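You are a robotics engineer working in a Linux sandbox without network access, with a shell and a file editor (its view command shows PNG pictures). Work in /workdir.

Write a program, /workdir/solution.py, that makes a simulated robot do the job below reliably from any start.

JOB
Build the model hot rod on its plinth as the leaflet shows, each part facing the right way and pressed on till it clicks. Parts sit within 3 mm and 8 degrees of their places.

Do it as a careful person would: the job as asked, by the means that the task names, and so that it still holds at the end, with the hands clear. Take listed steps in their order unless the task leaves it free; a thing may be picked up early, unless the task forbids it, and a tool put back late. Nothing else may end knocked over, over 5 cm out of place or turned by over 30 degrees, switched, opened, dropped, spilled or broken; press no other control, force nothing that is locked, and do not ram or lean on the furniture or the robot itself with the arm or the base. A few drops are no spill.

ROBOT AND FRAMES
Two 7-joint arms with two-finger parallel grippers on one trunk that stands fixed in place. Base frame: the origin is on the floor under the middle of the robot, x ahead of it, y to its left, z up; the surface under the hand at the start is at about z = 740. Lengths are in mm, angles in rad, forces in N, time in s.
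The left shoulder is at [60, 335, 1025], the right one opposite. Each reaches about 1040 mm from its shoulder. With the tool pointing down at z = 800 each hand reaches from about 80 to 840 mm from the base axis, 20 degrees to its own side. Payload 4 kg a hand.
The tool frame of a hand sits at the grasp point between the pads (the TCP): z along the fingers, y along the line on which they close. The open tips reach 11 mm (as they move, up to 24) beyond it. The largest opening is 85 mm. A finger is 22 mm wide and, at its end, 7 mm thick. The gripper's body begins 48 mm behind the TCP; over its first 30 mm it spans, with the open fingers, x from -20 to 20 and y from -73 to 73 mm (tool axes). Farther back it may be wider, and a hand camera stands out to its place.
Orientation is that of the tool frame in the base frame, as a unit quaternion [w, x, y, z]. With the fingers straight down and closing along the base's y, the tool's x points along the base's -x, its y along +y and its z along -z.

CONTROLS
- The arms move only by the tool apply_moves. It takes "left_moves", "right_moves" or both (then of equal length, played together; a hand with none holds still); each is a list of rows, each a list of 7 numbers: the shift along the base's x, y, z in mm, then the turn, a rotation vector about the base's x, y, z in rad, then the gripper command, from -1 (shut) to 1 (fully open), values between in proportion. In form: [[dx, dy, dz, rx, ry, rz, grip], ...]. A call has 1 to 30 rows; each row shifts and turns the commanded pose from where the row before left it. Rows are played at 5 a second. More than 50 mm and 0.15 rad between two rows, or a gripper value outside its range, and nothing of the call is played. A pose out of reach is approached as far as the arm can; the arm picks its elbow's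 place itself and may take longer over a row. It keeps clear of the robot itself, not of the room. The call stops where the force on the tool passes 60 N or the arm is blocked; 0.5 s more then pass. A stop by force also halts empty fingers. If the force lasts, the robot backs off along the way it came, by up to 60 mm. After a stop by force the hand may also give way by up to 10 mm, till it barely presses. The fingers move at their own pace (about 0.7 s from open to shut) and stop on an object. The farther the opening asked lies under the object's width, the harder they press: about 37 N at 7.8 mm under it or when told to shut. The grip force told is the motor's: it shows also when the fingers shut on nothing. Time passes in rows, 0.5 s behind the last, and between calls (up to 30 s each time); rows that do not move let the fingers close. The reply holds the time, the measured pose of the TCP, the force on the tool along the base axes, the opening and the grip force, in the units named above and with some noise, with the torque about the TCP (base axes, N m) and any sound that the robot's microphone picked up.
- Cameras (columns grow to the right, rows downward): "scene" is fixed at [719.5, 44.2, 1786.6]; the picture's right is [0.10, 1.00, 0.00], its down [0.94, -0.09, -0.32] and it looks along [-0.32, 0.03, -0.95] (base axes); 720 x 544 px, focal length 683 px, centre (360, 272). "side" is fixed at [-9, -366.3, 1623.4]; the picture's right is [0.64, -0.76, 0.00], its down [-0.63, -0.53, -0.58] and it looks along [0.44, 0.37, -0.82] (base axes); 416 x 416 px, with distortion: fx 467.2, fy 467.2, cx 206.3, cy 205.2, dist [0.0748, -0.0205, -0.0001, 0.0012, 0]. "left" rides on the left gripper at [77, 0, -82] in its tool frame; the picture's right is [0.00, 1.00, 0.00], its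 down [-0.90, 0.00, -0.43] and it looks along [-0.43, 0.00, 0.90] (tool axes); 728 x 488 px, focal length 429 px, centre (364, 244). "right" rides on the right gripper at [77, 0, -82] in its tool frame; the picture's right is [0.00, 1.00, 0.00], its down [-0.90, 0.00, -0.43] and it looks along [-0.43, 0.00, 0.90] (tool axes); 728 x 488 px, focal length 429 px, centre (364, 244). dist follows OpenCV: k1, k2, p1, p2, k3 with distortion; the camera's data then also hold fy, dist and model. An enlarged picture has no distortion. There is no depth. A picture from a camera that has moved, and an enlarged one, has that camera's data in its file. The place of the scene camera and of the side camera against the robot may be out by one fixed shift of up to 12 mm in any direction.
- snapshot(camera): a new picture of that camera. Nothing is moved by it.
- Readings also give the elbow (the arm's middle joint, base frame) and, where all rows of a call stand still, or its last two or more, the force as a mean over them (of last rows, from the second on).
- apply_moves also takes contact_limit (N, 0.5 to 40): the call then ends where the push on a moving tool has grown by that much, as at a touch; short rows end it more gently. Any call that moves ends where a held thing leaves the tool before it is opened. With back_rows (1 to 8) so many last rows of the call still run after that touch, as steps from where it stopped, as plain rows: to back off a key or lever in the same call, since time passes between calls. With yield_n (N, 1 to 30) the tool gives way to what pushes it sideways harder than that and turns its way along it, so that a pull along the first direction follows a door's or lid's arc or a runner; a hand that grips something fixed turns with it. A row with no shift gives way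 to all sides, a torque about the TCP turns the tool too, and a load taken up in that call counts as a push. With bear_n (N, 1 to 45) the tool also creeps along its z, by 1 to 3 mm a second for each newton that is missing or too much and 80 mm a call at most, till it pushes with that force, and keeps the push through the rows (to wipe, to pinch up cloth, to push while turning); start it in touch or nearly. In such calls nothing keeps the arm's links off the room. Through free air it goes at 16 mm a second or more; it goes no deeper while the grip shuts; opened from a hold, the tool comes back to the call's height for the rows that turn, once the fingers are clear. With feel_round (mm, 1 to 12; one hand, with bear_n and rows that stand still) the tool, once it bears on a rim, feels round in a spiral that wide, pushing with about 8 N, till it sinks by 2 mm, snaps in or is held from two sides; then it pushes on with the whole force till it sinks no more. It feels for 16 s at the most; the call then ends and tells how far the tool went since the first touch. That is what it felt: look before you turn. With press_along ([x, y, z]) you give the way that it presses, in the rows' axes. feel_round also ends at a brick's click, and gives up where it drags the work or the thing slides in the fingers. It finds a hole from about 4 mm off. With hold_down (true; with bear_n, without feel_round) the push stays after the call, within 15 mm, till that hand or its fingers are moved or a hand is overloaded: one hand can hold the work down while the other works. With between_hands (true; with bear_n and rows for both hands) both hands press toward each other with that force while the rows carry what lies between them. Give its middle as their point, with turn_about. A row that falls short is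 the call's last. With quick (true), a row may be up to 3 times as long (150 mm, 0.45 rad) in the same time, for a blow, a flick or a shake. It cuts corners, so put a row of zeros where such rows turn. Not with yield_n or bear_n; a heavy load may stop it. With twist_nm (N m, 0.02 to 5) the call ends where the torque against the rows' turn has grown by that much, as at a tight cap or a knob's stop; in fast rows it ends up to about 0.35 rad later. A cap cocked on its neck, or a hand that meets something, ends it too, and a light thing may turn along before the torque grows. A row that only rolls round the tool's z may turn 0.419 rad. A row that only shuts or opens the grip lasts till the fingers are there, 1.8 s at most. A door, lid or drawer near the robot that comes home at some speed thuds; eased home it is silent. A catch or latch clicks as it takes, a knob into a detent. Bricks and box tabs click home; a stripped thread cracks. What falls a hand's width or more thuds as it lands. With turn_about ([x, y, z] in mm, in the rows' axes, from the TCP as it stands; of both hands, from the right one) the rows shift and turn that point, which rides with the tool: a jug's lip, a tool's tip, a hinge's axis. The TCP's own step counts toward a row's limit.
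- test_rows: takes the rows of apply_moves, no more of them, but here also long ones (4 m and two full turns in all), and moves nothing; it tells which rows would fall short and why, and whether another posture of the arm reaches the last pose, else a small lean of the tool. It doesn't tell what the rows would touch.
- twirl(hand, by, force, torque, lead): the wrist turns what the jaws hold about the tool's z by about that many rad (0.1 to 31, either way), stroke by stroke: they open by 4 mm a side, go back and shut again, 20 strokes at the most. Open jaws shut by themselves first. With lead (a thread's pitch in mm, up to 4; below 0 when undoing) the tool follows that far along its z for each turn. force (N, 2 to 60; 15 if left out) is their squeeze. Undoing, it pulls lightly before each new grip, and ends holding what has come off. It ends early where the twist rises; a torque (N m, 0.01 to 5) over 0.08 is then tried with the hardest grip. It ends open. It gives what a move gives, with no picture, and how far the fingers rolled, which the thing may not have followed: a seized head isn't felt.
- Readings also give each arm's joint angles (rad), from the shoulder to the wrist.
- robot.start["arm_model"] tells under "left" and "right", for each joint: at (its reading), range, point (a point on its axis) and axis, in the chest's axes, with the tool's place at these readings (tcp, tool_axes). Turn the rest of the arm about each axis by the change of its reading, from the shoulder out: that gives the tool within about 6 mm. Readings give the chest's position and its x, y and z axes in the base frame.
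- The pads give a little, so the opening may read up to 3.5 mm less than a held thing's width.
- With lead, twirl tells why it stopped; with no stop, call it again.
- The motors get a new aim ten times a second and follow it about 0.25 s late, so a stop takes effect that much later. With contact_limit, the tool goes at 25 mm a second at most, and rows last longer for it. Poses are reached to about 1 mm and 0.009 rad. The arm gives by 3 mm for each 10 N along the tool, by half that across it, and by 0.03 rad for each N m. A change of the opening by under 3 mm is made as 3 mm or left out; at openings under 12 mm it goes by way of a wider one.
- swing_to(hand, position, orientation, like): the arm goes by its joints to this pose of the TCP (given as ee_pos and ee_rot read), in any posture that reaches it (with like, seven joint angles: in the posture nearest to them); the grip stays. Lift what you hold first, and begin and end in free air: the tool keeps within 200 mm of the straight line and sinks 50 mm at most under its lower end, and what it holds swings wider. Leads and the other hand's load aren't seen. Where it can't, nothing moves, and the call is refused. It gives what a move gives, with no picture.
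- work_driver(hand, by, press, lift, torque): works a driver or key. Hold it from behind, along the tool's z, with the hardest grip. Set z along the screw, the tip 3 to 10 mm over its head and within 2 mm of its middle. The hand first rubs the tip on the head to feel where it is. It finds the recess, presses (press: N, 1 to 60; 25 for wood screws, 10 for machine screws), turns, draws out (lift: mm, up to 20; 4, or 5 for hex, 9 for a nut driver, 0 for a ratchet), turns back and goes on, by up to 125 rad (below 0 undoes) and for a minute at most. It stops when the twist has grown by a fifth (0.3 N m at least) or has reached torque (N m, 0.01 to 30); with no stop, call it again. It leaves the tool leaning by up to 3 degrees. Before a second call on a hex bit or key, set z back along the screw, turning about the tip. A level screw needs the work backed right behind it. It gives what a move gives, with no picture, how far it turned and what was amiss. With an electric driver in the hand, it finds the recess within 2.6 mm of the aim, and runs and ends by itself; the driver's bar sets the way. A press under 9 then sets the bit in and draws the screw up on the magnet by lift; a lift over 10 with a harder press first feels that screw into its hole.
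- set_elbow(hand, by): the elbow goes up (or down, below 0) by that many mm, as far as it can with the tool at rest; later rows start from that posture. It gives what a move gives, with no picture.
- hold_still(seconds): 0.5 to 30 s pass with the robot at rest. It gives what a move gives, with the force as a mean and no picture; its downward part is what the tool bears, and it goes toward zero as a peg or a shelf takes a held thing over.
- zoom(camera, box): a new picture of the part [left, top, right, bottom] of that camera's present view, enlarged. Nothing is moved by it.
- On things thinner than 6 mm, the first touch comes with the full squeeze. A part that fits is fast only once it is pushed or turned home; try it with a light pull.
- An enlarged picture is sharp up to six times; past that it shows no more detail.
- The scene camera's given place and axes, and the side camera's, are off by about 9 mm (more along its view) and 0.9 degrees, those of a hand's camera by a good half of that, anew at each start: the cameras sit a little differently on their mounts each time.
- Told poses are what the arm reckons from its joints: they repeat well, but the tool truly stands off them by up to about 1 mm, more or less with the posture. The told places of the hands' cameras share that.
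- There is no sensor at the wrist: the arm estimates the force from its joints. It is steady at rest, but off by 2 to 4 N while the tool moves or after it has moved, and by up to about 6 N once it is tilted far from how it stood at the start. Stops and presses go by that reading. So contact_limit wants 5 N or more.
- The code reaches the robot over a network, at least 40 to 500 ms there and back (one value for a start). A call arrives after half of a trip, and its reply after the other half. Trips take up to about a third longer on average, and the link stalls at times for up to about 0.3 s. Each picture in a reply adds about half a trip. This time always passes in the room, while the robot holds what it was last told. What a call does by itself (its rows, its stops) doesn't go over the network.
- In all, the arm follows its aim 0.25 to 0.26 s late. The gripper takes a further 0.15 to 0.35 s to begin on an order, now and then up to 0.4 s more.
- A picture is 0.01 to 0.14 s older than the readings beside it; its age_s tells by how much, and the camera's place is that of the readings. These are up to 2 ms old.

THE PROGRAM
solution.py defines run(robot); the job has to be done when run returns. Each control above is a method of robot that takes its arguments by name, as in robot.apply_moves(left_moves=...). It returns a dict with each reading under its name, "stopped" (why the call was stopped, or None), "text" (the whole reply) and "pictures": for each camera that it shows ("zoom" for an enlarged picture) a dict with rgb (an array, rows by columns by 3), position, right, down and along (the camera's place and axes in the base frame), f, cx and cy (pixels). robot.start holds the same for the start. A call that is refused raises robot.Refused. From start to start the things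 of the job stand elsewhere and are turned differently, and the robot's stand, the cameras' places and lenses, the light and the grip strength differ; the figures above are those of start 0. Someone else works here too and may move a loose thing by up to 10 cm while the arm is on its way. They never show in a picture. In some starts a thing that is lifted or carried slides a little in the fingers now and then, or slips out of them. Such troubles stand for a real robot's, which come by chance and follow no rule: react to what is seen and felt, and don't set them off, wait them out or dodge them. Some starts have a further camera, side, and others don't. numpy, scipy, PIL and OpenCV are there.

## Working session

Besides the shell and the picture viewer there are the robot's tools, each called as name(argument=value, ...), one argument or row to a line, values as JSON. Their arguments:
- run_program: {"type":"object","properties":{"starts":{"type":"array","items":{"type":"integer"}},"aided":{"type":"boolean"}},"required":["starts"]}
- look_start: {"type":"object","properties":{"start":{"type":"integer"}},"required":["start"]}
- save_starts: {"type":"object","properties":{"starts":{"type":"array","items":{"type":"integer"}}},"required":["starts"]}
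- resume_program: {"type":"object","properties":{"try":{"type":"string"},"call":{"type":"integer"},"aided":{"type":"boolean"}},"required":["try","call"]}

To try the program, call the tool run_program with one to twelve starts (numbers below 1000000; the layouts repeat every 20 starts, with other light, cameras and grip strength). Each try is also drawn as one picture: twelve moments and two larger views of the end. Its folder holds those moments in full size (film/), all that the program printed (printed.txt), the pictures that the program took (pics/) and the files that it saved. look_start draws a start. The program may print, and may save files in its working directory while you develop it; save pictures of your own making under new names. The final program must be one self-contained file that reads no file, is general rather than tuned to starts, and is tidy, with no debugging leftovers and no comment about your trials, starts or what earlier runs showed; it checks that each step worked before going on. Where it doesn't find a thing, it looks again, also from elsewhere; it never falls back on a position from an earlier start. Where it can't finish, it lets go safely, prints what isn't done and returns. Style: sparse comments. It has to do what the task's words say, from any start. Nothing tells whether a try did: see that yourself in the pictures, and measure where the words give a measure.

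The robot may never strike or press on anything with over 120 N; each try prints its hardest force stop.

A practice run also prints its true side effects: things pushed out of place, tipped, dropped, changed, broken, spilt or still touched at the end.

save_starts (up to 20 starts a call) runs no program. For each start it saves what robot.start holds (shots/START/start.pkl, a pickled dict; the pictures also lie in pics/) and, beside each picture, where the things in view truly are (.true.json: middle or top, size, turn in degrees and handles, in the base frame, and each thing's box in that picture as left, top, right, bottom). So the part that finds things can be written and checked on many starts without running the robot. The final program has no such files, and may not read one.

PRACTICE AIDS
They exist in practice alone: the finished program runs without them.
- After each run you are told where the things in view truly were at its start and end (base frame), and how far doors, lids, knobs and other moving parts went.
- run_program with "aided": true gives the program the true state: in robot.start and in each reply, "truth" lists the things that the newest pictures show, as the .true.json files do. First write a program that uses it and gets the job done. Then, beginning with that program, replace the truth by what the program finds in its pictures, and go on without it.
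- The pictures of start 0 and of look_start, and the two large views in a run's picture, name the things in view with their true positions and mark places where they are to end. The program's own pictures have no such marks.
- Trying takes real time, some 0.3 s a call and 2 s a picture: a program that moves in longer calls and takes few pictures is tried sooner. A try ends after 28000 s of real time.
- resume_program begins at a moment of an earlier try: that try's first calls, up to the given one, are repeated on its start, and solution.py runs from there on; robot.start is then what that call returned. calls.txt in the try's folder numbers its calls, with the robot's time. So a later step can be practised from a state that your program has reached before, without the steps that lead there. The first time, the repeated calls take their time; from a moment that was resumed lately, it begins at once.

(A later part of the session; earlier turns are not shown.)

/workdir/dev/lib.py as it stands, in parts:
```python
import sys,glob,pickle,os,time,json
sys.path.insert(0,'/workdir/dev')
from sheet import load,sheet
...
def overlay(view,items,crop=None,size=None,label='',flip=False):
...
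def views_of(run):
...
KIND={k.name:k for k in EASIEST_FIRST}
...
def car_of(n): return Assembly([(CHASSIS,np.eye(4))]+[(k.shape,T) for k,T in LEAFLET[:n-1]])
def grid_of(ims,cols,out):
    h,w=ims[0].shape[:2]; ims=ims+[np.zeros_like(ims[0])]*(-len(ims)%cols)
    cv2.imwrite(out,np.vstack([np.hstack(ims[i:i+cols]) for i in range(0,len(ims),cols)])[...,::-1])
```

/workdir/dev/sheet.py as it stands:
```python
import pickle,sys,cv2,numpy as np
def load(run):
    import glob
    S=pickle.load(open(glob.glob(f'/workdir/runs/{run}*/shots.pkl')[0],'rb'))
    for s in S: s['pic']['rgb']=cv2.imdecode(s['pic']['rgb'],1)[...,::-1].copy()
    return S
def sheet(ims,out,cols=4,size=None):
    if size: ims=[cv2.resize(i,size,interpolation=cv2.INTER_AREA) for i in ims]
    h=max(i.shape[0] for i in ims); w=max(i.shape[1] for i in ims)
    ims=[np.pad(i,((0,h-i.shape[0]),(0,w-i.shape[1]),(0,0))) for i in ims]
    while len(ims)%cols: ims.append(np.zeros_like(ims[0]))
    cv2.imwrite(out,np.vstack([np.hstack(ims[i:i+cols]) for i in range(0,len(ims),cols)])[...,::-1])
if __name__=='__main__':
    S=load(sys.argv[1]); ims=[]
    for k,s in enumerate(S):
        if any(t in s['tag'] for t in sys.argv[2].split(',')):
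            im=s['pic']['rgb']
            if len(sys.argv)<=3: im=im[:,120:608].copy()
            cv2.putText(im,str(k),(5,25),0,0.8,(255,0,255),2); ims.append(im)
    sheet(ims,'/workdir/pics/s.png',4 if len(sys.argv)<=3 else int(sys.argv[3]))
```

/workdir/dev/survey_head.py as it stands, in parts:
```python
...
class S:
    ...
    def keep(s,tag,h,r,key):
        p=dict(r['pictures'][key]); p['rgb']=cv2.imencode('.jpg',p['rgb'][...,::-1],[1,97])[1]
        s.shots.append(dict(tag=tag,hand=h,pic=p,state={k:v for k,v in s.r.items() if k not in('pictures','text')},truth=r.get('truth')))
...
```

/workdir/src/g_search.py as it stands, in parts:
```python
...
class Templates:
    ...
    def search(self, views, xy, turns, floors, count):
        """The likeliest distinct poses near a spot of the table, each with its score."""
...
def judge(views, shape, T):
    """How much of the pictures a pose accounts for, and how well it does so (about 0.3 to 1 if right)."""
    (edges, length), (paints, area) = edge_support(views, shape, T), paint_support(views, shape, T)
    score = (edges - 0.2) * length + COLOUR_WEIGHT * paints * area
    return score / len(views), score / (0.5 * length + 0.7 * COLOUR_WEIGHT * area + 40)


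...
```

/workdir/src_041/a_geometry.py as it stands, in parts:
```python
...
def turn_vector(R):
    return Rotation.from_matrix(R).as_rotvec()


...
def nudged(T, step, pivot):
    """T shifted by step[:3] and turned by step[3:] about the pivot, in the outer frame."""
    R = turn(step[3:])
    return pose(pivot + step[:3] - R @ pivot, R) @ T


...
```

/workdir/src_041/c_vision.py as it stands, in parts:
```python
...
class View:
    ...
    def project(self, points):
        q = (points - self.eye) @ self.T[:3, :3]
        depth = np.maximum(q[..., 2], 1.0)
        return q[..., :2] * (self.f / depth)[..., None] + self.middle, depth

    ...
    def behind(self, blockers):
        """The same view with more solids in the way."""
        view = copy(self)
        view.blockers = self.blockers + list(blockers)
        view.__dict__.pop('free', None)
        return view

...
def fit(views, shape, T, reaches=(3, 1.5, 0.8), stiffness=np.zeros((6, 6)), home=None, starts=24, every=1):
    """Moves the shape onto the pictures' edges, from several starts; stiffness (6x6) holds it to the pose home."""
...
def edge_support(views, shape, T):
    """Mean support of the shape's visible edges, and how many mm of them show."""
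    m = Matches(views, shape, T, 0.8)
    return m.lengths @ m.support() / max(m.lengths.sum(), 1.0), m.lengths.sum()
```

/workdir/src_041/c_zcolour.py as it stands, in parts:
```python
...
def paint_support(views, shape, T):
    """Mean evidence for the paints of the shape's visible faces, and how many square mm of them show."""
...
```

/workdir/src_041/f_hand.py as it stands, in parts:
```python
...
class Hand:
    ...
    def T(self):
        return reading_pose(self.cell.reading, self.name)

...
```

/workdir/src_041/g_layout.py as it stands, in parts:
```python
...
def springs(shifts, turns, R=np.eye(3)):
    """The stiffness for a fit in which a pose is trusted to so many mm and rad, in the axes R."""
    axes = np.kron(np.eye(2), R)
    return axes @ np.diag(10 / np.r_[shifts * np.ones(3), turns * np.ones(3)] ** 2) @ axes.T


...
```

View /workdir/pics/sf.png

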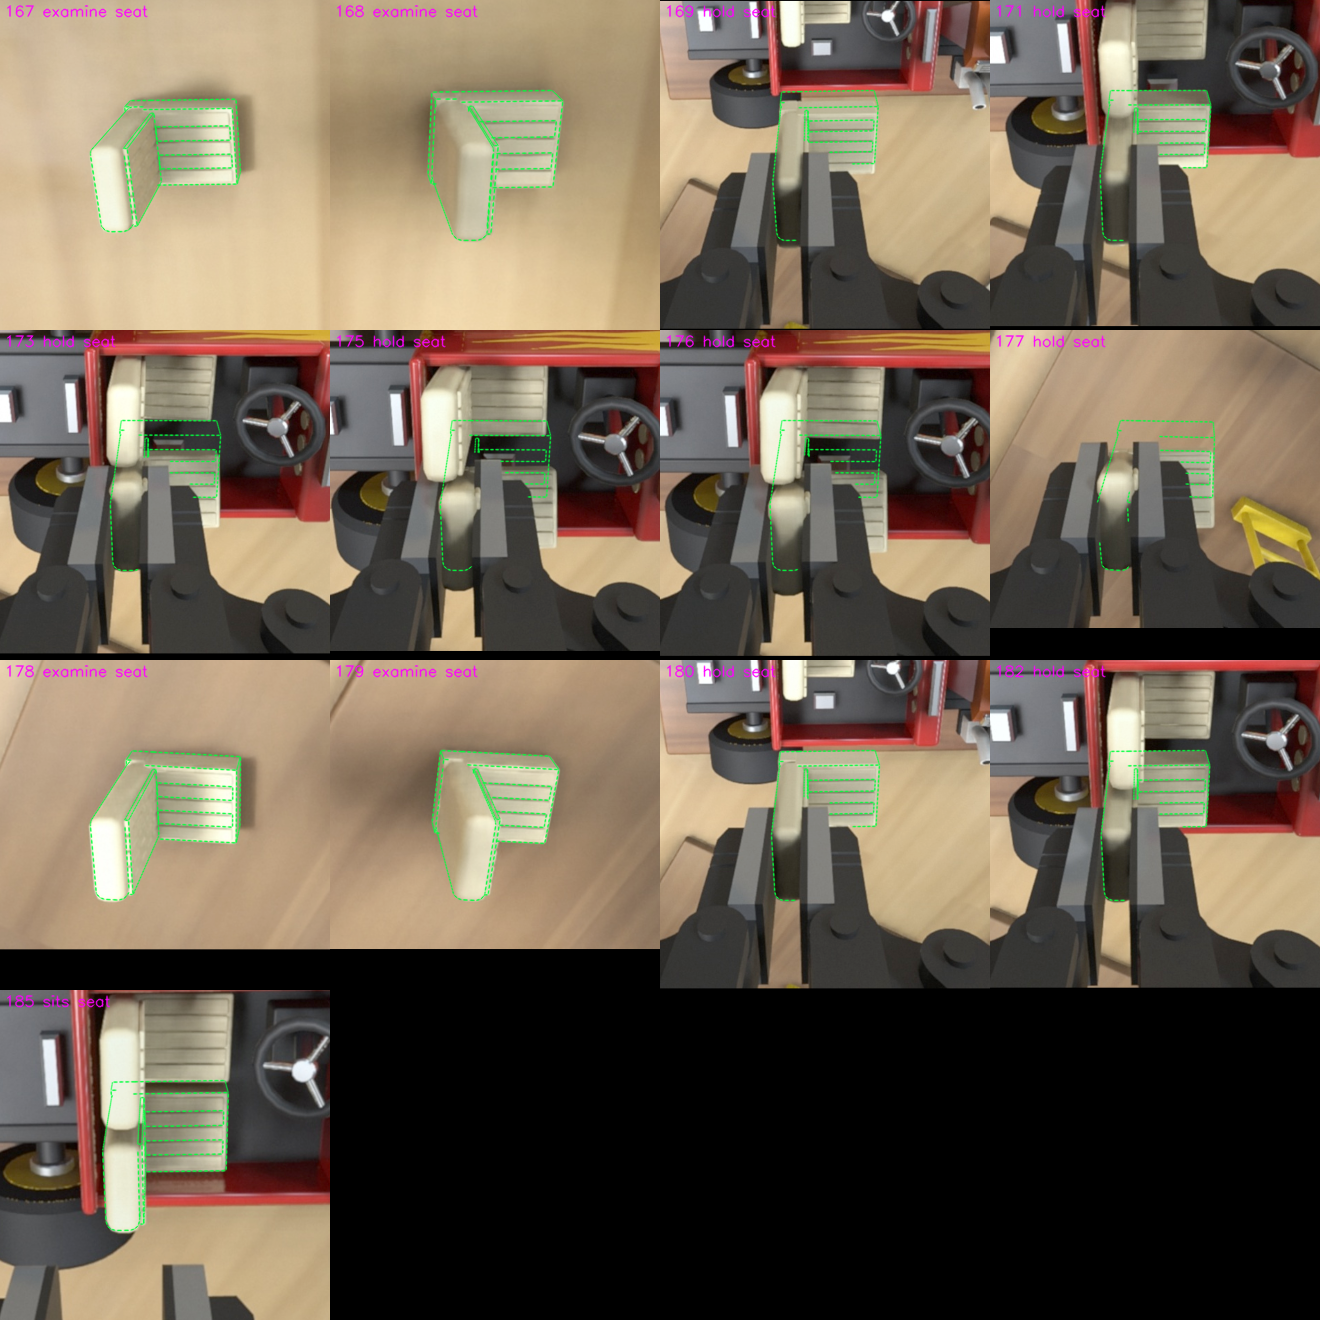

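```bash
cd /workdir && cat > /tmp/st1.py <<'EOF'
import re,glob,numpy as np
def vec(s): return np.array(s.split(),float)
offs=[];big=[]
for d in sorted(glob.glob('/workdir/runs/039_*')+glob.glob('/workdir/runs/04*_*')):
    L=open(d+'/log.txt').read().splitlines(); name=''
    for i,l in enumerate(L):
        m=re.search(r' plan ([a-z ]+?) (left|right) ',l)
        if m: name=m[1]
        m=re.search(r' off \[(.*?)\] \[(.*?)\] \[(.*?)\] \[(.*?)\]',l)
        if m: offs.append((np.linalg.norm(vec(m[3])),np.linalg.norm(vec(m[4])),d[-3:],name,l.split()[3],vec(m[3])))
        m=re.search(r' hold \[(.*?)\] (\d) \[(.*?)\] \[(.*?)\]',l)
        if m and (np.linalg.norm(vec(m[3]))>2.6 or np.linalg.norm(vec(m[4]))>3):
            nxt=[re.sub(r'^\S+ \S+ \S+ \S+ +','',x)[:28] for x in L[i+1:i+12] if re.search('MISSED|TROUBLE|snap|fed|examine',x)][:3]
            big.append((d[-3:],l.split()[3],name,vec(m[1]).tolist(),m[2],vec(m[3]).round(0).tolist(),vec(m[4]).round(0).tolist(),[re.sub(r' \[.*','',x) for x in nxt]))
a=np.array([o[:2] for o in offs]); print(len(a),np.percentile(a,[50,90,99],axis=0))
for o in sorted(offs,key=lambda o:-o[0])[:16]: print(o)
for b in big: print(*b)
EOF
python3 /tmp/st1.py | sed 's/np.float64//g; s/\.0\b//g' | cut -c1-200
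```

```text
648 [[0.73188072 1.74355014]
 [1.11950426 3.04335192]
 [1.64494771 4.48151711]]
((7.658328799418317), (26.822565127146213), '408', 'seat', 'v173', array([-2. ,  3.7,  6.4]))
((6.48999229583518), (21.501162759255603), '408', 'seat', 'v175', array([-2. ,  5.6,  2.6]))
((2.194288039433292), (1.5652475842498528), '402', 'tank', 'v294', array([-0.84,  0.62, -1.93]))
((2.047388580607013), (4.4294469180700204), '402', 'narrow wheel', 'v51', array([ 0.57, -1.1 ,  1.63]))
((1.7913681921927718), (6.994998213009064), '402', 'narrow wheel', 'v70', array([ 0.4 , -0.51,  1.67]))
((1.6793451104522858), (7.069653456853454), '402', 'narrow wheel', 'v89', array([ 0.65, -0.64,  1.41]))
((1.66715326230074), (2.808914381037628), '305', 'tank', 'v203', array([0.32, 0.63, 1.51]))
((1.6199074047611488), (2.420743687382041), '404', 'engine block', 'v60', array([-1.34, -0.91, -0.02]))
((1.6046806535881213), (1.4594519519326423), '244', 'narrow wheel', 'v28', array([0.78, 0.55, 1.29]))
((1.5846135175493108), (2.046948949045872), '409', 'air scoop', 'v107', array([ 1.5 , -0.39, -0.33]))
((1.5727046766637405), (1.9544820285692064), '407', 'radiator', 'v130', array([-0.34,  0.13, -1.53]))
((1.5592947123619705), (2.9410882339705484), '309', 'seat', 'v164', array([-0.01,  0.52,  1.47]))
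((1.5271869564660379), (1.9416487838947598), '258', 'seat', 'v182', array([ 0.99, -0.61,  0.99]))
((1.5069505632236249), (2.435159132377184), '300', 'roll bar', 'v291', array([-1.44,  0.23,  0.38]))
((1.4516886718577091), (3.4146742157927745), '319', 'radiator', 'v144', array([ 0.32, -1.39,  0.27]))
((1.446443915262531), (0.9695359714832659), '408', 'engine block', 'v71', array([-0.89, -0.76, -0.85]))
217 v140 steering column [0.23, 0.59, 0.74, 0.85] 3 [-1, 1, -1] [-4, 0, 4] ['fed 3.93', 'examine steering column 0.74']
217 v155 seat [0.12, 0.51, 0.55, 0.41] 2 [2, 0, 0] [0, 4, 2] ['fed 0.98', '! apply_moves None snap']
217 v157 seat [0.62, 0.75, 0.85, 0.56] 2 [-4, -0, -1] [1, -6, -2] ['fed 0.98', '! apply_moves None snap', 'examine seat 0.81 (1.31 0.01']
217 v181 windscreen [0.63, 0.83, 0.88, 0.87] 2 [1, 0, -0] [0, 3, -0] ['fed 3.12', 'fed 2.82', '! apply_moves None snap']
244 v65 exhaust [0.38, 0.52, 0.73, 0.39] 2 [-0, 1, -1] [-0, -4, -1] ['fed -0.55', 'examine exhaust 0.73 (18.00 ', 'examine exhaust 0.70 (0.32 0']
244 v148 body [0.28, 0.55, 0.56, 0.87] 3 [-0, 0, 4] [-0, 2, -0] ['fed 1.14', '! apply_moves None snap']
244 v156 steering column [0.57, 0.6, 0.76, 0.76] 2 [0, -1, 0] [-2, 1, 2] ['fed 3.30', 'examine steering column 0.91']
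244 v159 steering column [0.38, 0.54, 0.59, 0.42] 2 [0, -3, -0] [4, -1, 1] ['fed 3.22', 'fed 2.72']
244 v165 steering column [0.42, 0.45, 0.5, 0.57] 3 [-4, 6, -5] [-8, -11, -4] ['TROUBLE the steering column ', 'fed 5.28', 'examine steering column 0.74']
244 v206 windscreen [0.59, 0.72, 0.78, 0.63] 2 [1, -1, -0] [1, 5, 1] ['fed 3.47', 'fed 1.37', '! apply_moves None snap']
244 v208 windscreen [0.75, 0.81, 0.87, 0.73] 2 [-1, -0, 0] [0, -4, -0] ['fed 3.47', 'fed 1.37', '! apply_moves None snap']
246 v89 exhaust [0.34, 0.49, 0.74, 0.74] 2 [-0, -0, -0] [-1, -4, -1] ['fed 1.91', 'examine exhaust 0.71 (0.76 0']
246 v101 blower [0.53, 0.65, 0.77, 0.4] 2 [1, 1, 0] [0, 3, 1] ['fed 2.44', '! apply_moves None snap']
246 v165 seat [0.34, 0.46, 0.52, 0.67] 3 [2, -0, 4] [-1, 2, -0] ['fed 2.62', 'examine seat 0.74 (1.07 0.00']
251 v81 exhaust [0.32, 0.35, 0.49, 0.71] 3 [-0, -2, 1] [-4, 1, 8] ['fed 2.91', 'examine exhaust 0.60 (0.77 0']
251 v181 seat [0.37, 0.59, 0.59, 0.71] 3 [1, 0, 5] [-0, 3, 1] ['fed 2.97', 'examine seat 0.98 (0.69 0.01']
258 v134 radiator [0.51, 0.54, 0.53, 0.79] 3 [-5, 0, 3] [-1, -6, -1] ['fed 2.72', 'examine radiator 0.87 (1.08 ']
300 v25 narrow wheel [0.3, 0.33, 0.42, 0.72] 3 [1, -1, -4] [1, 5, -0] ['fed 1.85', 'examine narrow wheel 1.04 (1', 'TROUBLE the place of the nar']
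301 v65 exhaust [0.26, 0.43, 0.57, 0.44] 2 [-1, -0, -1] [0, -5, -1] ['fed -1.18', 'examine exhaust 0.62 (3.06 0']
301 v147 steering column [0.34, 0.49, 0.69, 0.75] 3 [3, 1, -2] [-4, -1, -2] ['fed 0.12', 'examine steering column -0', 'TROUBLE the steering column ']
301 v170 seat [0.19, 0.57, 0.69, 0.73] 2 [4, -0, -3] [-1, 13, -0] ['fed -0.38', 'examine seat 0.92 (7.28 0.00']
301 v176 seat [0.52, 0.53, 0.62, 0.18] 2 [3, 0, 1] [0, 5, -1] ['fed 3.96', 'fed 3.86', 'MISSED seat']
301 v178 seat [0.49, 0.52, 0.51, 0.59] 1 [3, 0, 2] [0, 0, -0] ['fed 2.20', 'fed 1.33']
301 v180 seat [0.37, 0.38, 0.5, 0.16] 2 [4, 0, 1] [-2, 6, -1] ['fed 1.33']
301 v214 windscreen [0.77, 0.8, 0.87, 0.87] 2 [-0, 1, -0] [-1, -3, -1] ['fed 0.14', 'examine windscreen 0.74 (1.7']
302 v33 narrow wheel [0.13, 0.87, 0.86, 0.98] 3 [-1, 0, -3] [3, -2, 1] ['fed 2.82', 'examine narrow wheel 0.94 (1']
302 v71 exhaust [0.48, 0.53, 0.63, 0.47] 2 [-1, -1, -1] [-0, -3, 2] ['fed -1.29', 'examine exhaust 0.63 (1.19 0']
302 v83 exhaust [0.22, 0.24, 0.52, 0.43] 2 [-1, 2, -0] [8, 3, -9] ['fed 2.17', 'examine exhaust 0.63 (4.74 0']
302 v84 exhaust [0.43, 0.54, 0.66, 0.42] 2 [-0, 1, -0] [3, 0, -2] ['fed 2.17', 'examine exhaust 0.63 (4.74 0']
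302 v127 radiator [0.41, 0.49, 0.55, 0.84] 3 [-0, 0, 4] [1, 1, 1] ['fed 3.61', 'examine radiator 0.69 (0.46 ']
302 v159 seat [0.42, 0.38, 0.44, 0.65] 3 [-0, 1, 2] [0, -3, -2] ['fed 1.42', 'examine seat 0.86 (2.75 0.01']
302 v171 seat [0.24, 0.59, 0.63, 0.75] 3 [4, 1, -1] [-1, 1, -1] ['fed 0.98', 'examine seat 0.86 (0.66 0.01']
302 v183 windscreen [0.3, 0.67, 0.76, 0.78] 2 [1, 1, -0] [-0, -4, -0] ['fed 3.87', 'examine windscreen 0.75 (5.2']
302 v187 windscreen [0.56, 0.55, 0.66, 0.68] 2 [0, -0, -1] [1, 4, 1] ['fed 2.53', '! apply_moves None snap']
303 v40 wide wheel [0.16, 0.66, 0.72, 0.92] 3 [-3, 2, 0] [-5, 3, -1] ['TROUBLE the place of the wid', 'fed 2.93', 'examine wide wheel 0.95 (1.1']
303 v45 wide wheel [0.19, 0.38, 0.6, 0.92] 3 [-0, 0, 5] [0, 5, 0] ['TROUBLE no clear way for the', 'fed 2.35', 'examine wide wheel 1.01 (0.8']
303 v78 exhaust [0.23, 0.36, 0.68, 0.21] 2 [-0, 1, -1] [0, -4, 1] ['fed 3.19', 'examine exhaust 0.64 (1.19 0']
303 v144 steering column [0.31, 0.47, 0.54, 0.81] 3 [1, -0, -0] [9, -0, -9] ['fed 3.92', 'examine steering column 0.75']
303 v161 seat [0.34, 0.47, 0.56, 0.48] 2 [3, -0, 0] [0, 6, -1] ['fed 2.75', 'fed 1.50']
305 v163 seat [0.2, 0.4, 0.68, 0.55] 2 [1, -1, -3] [-0, 7, -0] ['fed 1.48', 'examine seat 0.87 (3.45 0.02']
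305 v178 seat [0.23, 0.53, 0.62, 0.23] 2 [-2, -2, -1] [3, -2, 1] ['fed 2.42', '! apply_moves None snap']
308 v155 seat [0.49, 0.62, 0.67, 0.47] 2 [4, 1, 1] [-1, 5, -1] ['fed -0.41', 'fed 3.24']
308 v196 windscreen [0.76, 0.85, 0.89, 0.86] 2 [0, -1, -1] [-0, 4, -0] ['fed 2.21', '! apply_moves None snap', 'examine tank 0.91 (0.32 0.00']
319 v37 narrow wheel [0.23, 0.54, 0.39, 0.94] 3 [-4, 0, -1] [0, 6, -0] ['fed -1.49', 'fed 1.02', '! apply_moves None snap']
319 v79 engine block [0.41, 0.58, 0.81, 0.82] 2 [-1, -4, -0] [5, -2, -0] ['fed 0.89', '! apply_moves None snap']
319 v87 exhaust [0.35, 0.43, 0.67, 0.72] 2 [-2, 0, -2] [0, -6, -1] ['fed 1.60', 'examine exhaust 0.69 (1.20 0']
319 v99 exhaust [0.38, 0.45, 0.57, 0.39] 2 [-1, -1, -1] [-0, -3, 2] ['fed 2.31', 'examine exhaust 0.64 (1.17 0']
319 v179 seat [0.19, 0.48, 0.58, 0.64] 2 [1, 1, 2] [-0, 3, -0] ['fed 2.14', 'examine seat 0.83 (2.10 0.01']
319 v201 windscreen [0.38, 0.49, 0.81, 0.7] 2 [-1, 0, -1] [2, 1, -7] ['fed 3.18', 'fed 3.18', '! apply_moves None snap']
309 v65 exhaust [0.34, 0.55, 0.68, 0.38] 2 [-1, -1, -1] [0, -4, -1] ['fed 3.61', 'examine exhaust 0.70 (3.67 0']
309 v129 body [0.37, 0.57, 0.59, 0.85] 3 [-1, -0, 3] [0, 2, 0] ['fed 1.16', '! apply_moves None snap']
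309 v204 roll bar [0.35, 0.31, 0.85, 0.92] 3 [-1, 0, 0] [-0, 0, -8] ['fed 0.52', '! apply_moves None snap']
310 v69 exhaust [0.38, 0.46, 0.75, 0.76] 2 [-2, 0, -1] [0, -4, -1] ['fed 2.90', 'examine exhaust 0.62 (0.91 0']
310 v100 air scoop [0.3, 0.69, 0.69, 0.84] 3 [-0, 0, -1] [3, -4, 2] ['fed 1.47', 'examine air scoop 0.87 (1.62', 'fed 1.60']
310 v129 radiator [0.04, 0.65, 0.68, 0.66] 1 [1, 2, 1] [0, -0, -0] ['fed 0.26', '! apply_moves None snap']
310 v196 tank [0.32, 0.45, 0.55, 0.85] 3 [-6, -0, 2] [0, -4, 0] ['TROUBLE the tank has tumbled', 'fed 15.88', 'examine tank 0.89 (0.38 0.01']
312 v69 exhaust [0.16, 0.54, 0.62, 0.66] 2 [1, -0, 0] [-0, -3, 1] ['fed 5.81', 'examine exhaust 0.59 (2.53 0']
312 v73 exhaust [0.05, 0.57, 0.58, 0.38] 1 [-2, 1, -2] [0, 0, 0] ['fed 3.53', 'fed 2.53', '! apply_moves None snap']
312 v122 radiator [0.41, 0.58, 0.56, 0.79] 3 [-3, -1, 2] [3, -2, 2] ['fed 2.70', 'examine radiator 0.76 (0.80 ']
312 v178 windscreen [0.71, 0.83, 0.9, 0.74] 2 [1, -1, -0] [2, 4, 1] ['fed 3.51', 'fed 1.81']
312 v182 windscreen [0.67, 0.8, 0.88, 0.88] 2 [-1, -0, 0] [-0, -5, -0] ['fed 1.37', 'fed 1.36']
313 v151 body [0.39, 0.59, 0.61, 0.9] 3 [0, -0, 3] [-0, 2, -0] ['fed 0.74', '! apply_moves None snap']
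313 v197 windscreen [0.44, 0.52, 0.79, 0.8] 2 [0, 0, -0] [-3, 2, 8] ['TROUBLE the right arm was st', 'examine windscreen 0.69 (0.9', 'examine windscreen 0.92 (0.5']
314 v78 exhaust [0.27, 0.54, 0.64, 0.43] 2 [-1, -2, -1] [0, -4, 1] ['fed -0.75', 'examine exhaust 0.68 (0.63 0']
315 v71 exhaust [0.17, 0.5, 0.68, 0.7] 2 [-1, -1, -2] [1, 5, 0] ['fed 2.20', 'examine exhaust 0.69 (0.49 0']
315 v97 blower [0.44, 0.68, 0.73, 0.81] 3 [3, -0, -1] [1, -0, 1] ['fed 1.53', '! apply_moves None snap']
315 v105 air scoop [0.47, 0.65, 0.76, 0.86] 3 [-1, -0, 1] [-1, 1, -3] ['fed 2.35', 'examine air scoop 0.84 (2.42']
316 v56 engine block [0.46, 0.6, 0.78, 0.79] 2 [-0, -2, -0] [5, -0, 1] ['fed 0.55', '! apply_moves None snap']
316 v58 engine block [0.46, 0.56, 0.72, 0.78] 2 [-1, -2, -1] [5, -0, -1] ['fed 0.55', '! apply_moves None snap', 'examine exhaust 0.69 (0.62 0']
316 v67 exhaust [0.36, 0.46, 0.63, 0.65] 2 [-0, -0, -0] [1, -3, 1] ['fed 3.57', 'examine exhaust 0.58 (0.84 0']
316 v139 headlamp bar [0.24, 0.55, 0.6, 0.66] 3 [-1, -0, -0] [2, 2, 2] ['fed 0.79', 'examine headlamp bar 0.63 (0']
316 v170 steering column [0.34, 0.45, 0.58, 0.78] 3 [3, 2, -4] [0, -0, 9] ['fed 2.40', '! apply_moves None snap']
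316 v199 windscreen [0.31, 0.37, 0.81, 0.84] 2 [1, -0, 1] [4, 1, -10] ['fed 5.12', 'fed 5.02']
316 v211 windscreen [0.53, 0.84, 0.9, 0.9] 2 [-1, 1, -0] [-3, -1, -2] ['fed 4.22', '! apply_moves None snap', 'examine tank 0.91 (1.53 0.03']
400 v123 headlamp bar [0.08, 0.11, 0.11, 0.55] 3 [2, 1, 4] [-0, 1, -0] ['fed -1.28', 'examine headlamp bar 0.64 (3']
400 v135 radiator [0.48, 0.66, 0.67, 0.78] 3 [2, -0, -3] [-3, 9, -2] ['fed 1.00', 'examine radiator 0.93 (0.93 ']
401 v65 exhaust [0.36, 0.51, 0.71, 0.52] 2 [-0, -0, -1] [-2, -4, -1] ['fed -0.35', 'examine exhaust 0.66 (2.65 0']
401 v157 seat [0.49, 0.59, 0.59, 0.7] 3 [4, -0, -2] [0, 15, -0] ['fed -0.99', 'examine seat 0.96 (2.06 0.01']
401 v172 seat [0.37, 0.55, 0.57, 0.45] 1 [3, 2, 2] [0, 1, 0] ['TROUBLE the right hand did n', 'fed 5.73', 'examine seat 0.99 (0.84 0.02']
401 v174 seat [0.39, 0.64, 0.71, 0.59] 2 [-3, -0, -1] [0, -4, 1] ['fed 5.73', 'examine seat 0.99 (0.84 0.02']
401 v189 windscreen [0.41, 0.46, 0.81, 0.66] 2 [-1, -1, -0] [3, -1, -8] ['fed 4.67', 'fed 4.57', 'MISSED windscreen']
402 v156 exhaust [0.48, 0.56, 0.71, 0.71] 2 [-1, -0, -2] [1, -5, 1] ['fed 1.97', 'examine exhaust 0.66 (4.56 0']
402 v168 exhaust [0.23, 0.45, 0.67, 0.72] 2 [-1, 0, -2] [1, -4, 3] ['fed 2.18', 'examine exhaust 0.65 (5.83 0']
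403 v45 wide wheel [0.44, 0.83, 0.83, 0.95] 3 [1, -2, -1] [6, 0, 1] ['fed 1.14', 'fed 1.51']
403 v57 wide wheel [0.28, 0.59, 0.81, 0.96] 3 [0, -0, 2] [-1, -3, -0] ['fed 1.35', '! apply_moves None snap']
403 v199 roll bar [0.3, 0.36, 0.95, 0.33] 2 [0, -0, 0] [-0, 0, -12] ['fed 0.82', '! apply_moves None snap']
404 v217 roll bar [0.4, 0.43, 0.97, 0.96] 2 [-0, 1, -0] [0, 0, 8] ['fed 0.43', '! apply_moves None snap']
405 v149 radiator [0.15, 0.48, 0.54, 0.72] 3 [-0, 1, 4] [0, -0, 0] ['fed 0.55', '! apply_moves None snap']
405 v176 seat [0.29, 0.44, 0.58, 0.3] 2 [1, -0, -2] [-1, 6, -0] ['fed 2.02', 'examine seat 0.83 (3.87 0.00']
406 v77 exhaust [0.39, 0.5, 0.7, 0.7] 2 [-2, 1, -1] [0, -4, -1] ['fed 2.24', 'examine exhaust 0.70 (1.02 0']
406 v92 exhaust [0.12, 0.43, 0.69, 0.69] 2 [-2, 1, -2] [2, -5, 1] ['fed 2.24', 'examine exhaust 0.64 (0.51 0']
406 v155 steering column [0.27, 0.66, 0.75, 0.8] 2 [0, 0, 1] [3, -0, 1] ['fed 2.53', 'examine steering column 0.80']
407 v143 steering column [0.38, 0.65, 0.66, 0.76] 3 [2, -0, -1] [0, -0, -1] ['fed 3.14', 'examine steering column 0.80']
408 v76 exhaust [0.43, 0.43, 0.67, 0.68] 2 [-1, 0, -1] [-0, -3, -0] ['fed 1.69', 'examine exhaust 0.60 (1.11 0']
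408 v95 blower [0.1, 0.76, 0.83, 0.92] 3 [-1, -1, 0] [-5, -1, -1] ['fed 0.82', '! apply_moves None snap']
408 v155 seat [-0.1, 0.43, 0.3, 0.4] 1 [1, 2, 1] [0, 0, -0] ['fed 2.41', 'examine seat 0.81 (7.40 0.00']
408 v170 seat [0.08, 0.45, 0.49, 0.4] 2 [2, 2, 0] [-0, 4, -0] ['fed 12.46', '! apply_moves None snap', 'fed 10.86']
408 v172 seat [0.5, 0.62, 0.69, 0.26] 2 [-4, 0, -1] [-0, -6, 1] ['fed 12.46', '! apply_moves None snap', 'fed 10.86']
408 v178 seat [-0.03, -0.05, -0.01, 0.2] 3 [-7, 3, -4] [-6, -1, -2] ['fed -1.45', 'examine seat 0.72 (23.35 0']
408 v214 seat [0.28, 0.27, 0.41, 0.37] 2 [-4, 2, -1] [-3, -6, -2] ['fed 62.37', 'examine seat 0.35 (41.38 2.9', 'examine seat 0.22 (17.57 2.4']
409 v73 exhaust [0.44, 0.57, 0.7, 0.71] 2 [0, -0, -1] [0, -4, 1] ['fed -1.39', 'examine exhaust 0.62 (0.81 0']
410 v153 steering column [0.25, 0.47, 0.68, 0.75] 3 [-1, 0, -2] [3, 0, -3] ['fed 3.49', 'examine steering column 0.78']
410 v176 seat [0.18, 0.52, 0.65, 0.47] 2 [1, 1, -4] [1, 10, 1] ['fed 0.54', 'examine seat 0.90 (0.15 0.02']
411 v81 exhaust [0.23, 0.51, 0.69, 0.71] 2 [-0, 1, -1] [0, -4, 1] ['fed 2.91', 'examine exhaust 0.50 (1.49 0']
412 v35 narrow wheel [0.46, 0.47, 0.82, 0.83] 2 [-0, 0, -1] [-0, -4, -0] ['fed -1.39', 'fed 1.27', '! apply_moves None snap']
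412 v83 exhaust [0.26, 0.47, 0.59, 0.6] 2 [-0, 1, -1] [0, -4, 1] ['fed 3.64', 'examine exhaust 0.64 (3.90 0', 'TROUBLE the exhaust is not t']
412 v87 exhaust [0.09, 0.26, 0.23, 0.33] 1 [-1, -4, -1] [-0, 0, -0] ['TROUBLE the exhaust is not t', 'fed 1.73', 'examine exhaust 0.55 (1.05 0']
412 v119 air scoop [0.16, 0.47, 0.57, 0.52] 2 [0, 1, -1] [2, 5, 0] ['fed 1.64', 'examine air scoop 0.79 (0.96']
412 v161 steering column [0.17, 0.44, 0.78, 0.48] 2 [1, -1, -1] [1, -7, 1] ['fed 4.33', 'examine steering column 0.80']
```

```bash
cd /workdir && cat > /tmp/seat1.py <<'EOF'
import sys; sys.path.insert(0,'/workdir/dev')
from lib import *
ims=[]
for run,k in (('039_start217',154),('040_start301',175),('040_start303',160),('040_start308',154),('042_start401',171),('043_start408',169),('043_start408',171),('043_start408',180)):
    get,R,F=views_of(run); v=get(k); name,hold=v.rec['held']; sh=KIND[name].shape; T=v.tool@hold; Rt=v.tool[:3,:3]
    vs=[v.behind([(car_of(v.rec['built']),v.rec['plinth'])])]
    res=[]
    for dx in np.arange(-10,11,2):
      for dy in (-1.5,0,1.5):
        for dz in (-3,0,3):
            # turn about the grip so that the foot moves by dx
            for mode in (0,1):
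                U=nudged(T,np.r_[Rt@(dx*mode,dy,dz),Rt@Y*(dx/35*(1-mode))],v.tool[:3,3])
                U=fit(vs,sh,U,(1.0,0.6),springs(2,0.05),starts=1)
                res.append((judge(vs,sh,U)[1],U))
    res.sort(key=lambda r:-r[0]); keep=[]
    for q,U in res:
        if all(np.linalg.norm(v.project(U[:3,3])[0]-v.project(W[:3,3])[0])>12 for _,W in keep): keep.append((q,U))
    print(run,k)
    for q,U in keep[:3]: print('   ',round(q,2),(U[:3,3]-T[:3,3])@Rt,np.degrees(turn_vector(U[:3,:3]@T[:3,:3].T))@Rt,np.round([edge_support(vs,sh,U)[0],paint_support(vs,sh,U)[0]],2))
    ims+=[overlay(v,[(sh,T)],1.5,330,f'{run[-3:]} {k} prior'),overlay(v,[(sh,keep[0][1])],1.5,330,'best')]
grid_of(ims,4,'/workdir/pics/sf.png')
EOF
python3 /tmp/seat1.py
```

```text
039_start217 154
    0.61 [-1.6   0.52  0.17] [-0.07  0.11  0.36] [0.62 0.25]
    0.57 [-5.63  0.39  0.22] [0.17 0.2  0.18] [0.6  0.24]
    0.46 [-7.83  1.24 -2.96] [-0.22  0.11  0.29] [0.51 0.19]
040_start301 175
    0.67 [ 0.08  0.28 -0.01] [-0.24  0.04  0.18] [0.67 0.25]
    0.58 [ 4.09  0.17 -0.01] [-0.11  0.12 -0.07] [0.6 0.2]
    0.55 [-3.22 -0.24 -3.08] [ 0.41 -3.33  0.17] [0.56 0.26]
040_start303 160
    0.66 [ 1.15 -0.39 -3.28] [ 0.23 -0.43  0.25] [0.62 0.46]
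    0.53 [-5.53 -0.03  0.14] [0.11 0.14 0.  ] [0.52 0.46]
    0.52 [ 3.08 -0.08 -0.1 ] [0.07 3.36 0.06] [0.52 0.42]
040_start308 154
    0.76 [-0.07  0.2  -0.11] [-0.21 -0.04 -0.14] [0.71 0.36]
    0.71 [3.6  0.18 0.03] [-0.18  3.41 -0.28] [0.67 0.34]
    0.62 [-4.18  0.24 -0.06] [-0.26 -0.14 -0.1 ] [0.6  0.35]
042_start401 171
    0.76 [-0.62  1.01  2.87] [ 0.73 -0.28  0.12] [0.75 0.24]
    0.57 [-5.56  1.31  3.34] [ 0.35  0.16 -0.04] [0.62 0.22]
    0.52 [3.2  1.13 3.1 ] [ 0.48  3.48 -0.01] [0.56 0.19]
043_start408 169
    0.5 [2.35 1.78 0.03] [0.12 0.23 0.21] [0.55 0.18]
    0.49 [ 0.09  1.48 -2.93] [0.17 0.14 0.14] [0.55 0.23]
    0.49 [-3.91  1.19 -3.04] [-0.13  0.02 -0.12] [0.57 0.21]
043_start408 171
    0.7 [-2.   -0.2  -3.07] [-0.12  0.08  0.02] [0.66 0.51]
    0.59 [-8.29  0.22 -0.16] [-0.24 -0.12  0.17] [0.58 0.53]
    0.58 [ 1.77 -0.09 -2.96] [ 0.42 -0.04  0.2 ] [0.56 0.43]
043_start408 180
    0.54 [ 2.2   1.05 -2.9 ] [ 0.41  0.05 -0.23] [0.58 0.17]
    0.52 [ 5.41  1.02 -0.46] [0.22 6.41 0.19] [0.57 0.13]
    0.52 [-4.14  1.02 -0.09] [0.14 0.07 0.19] [0.58 0.19]
```

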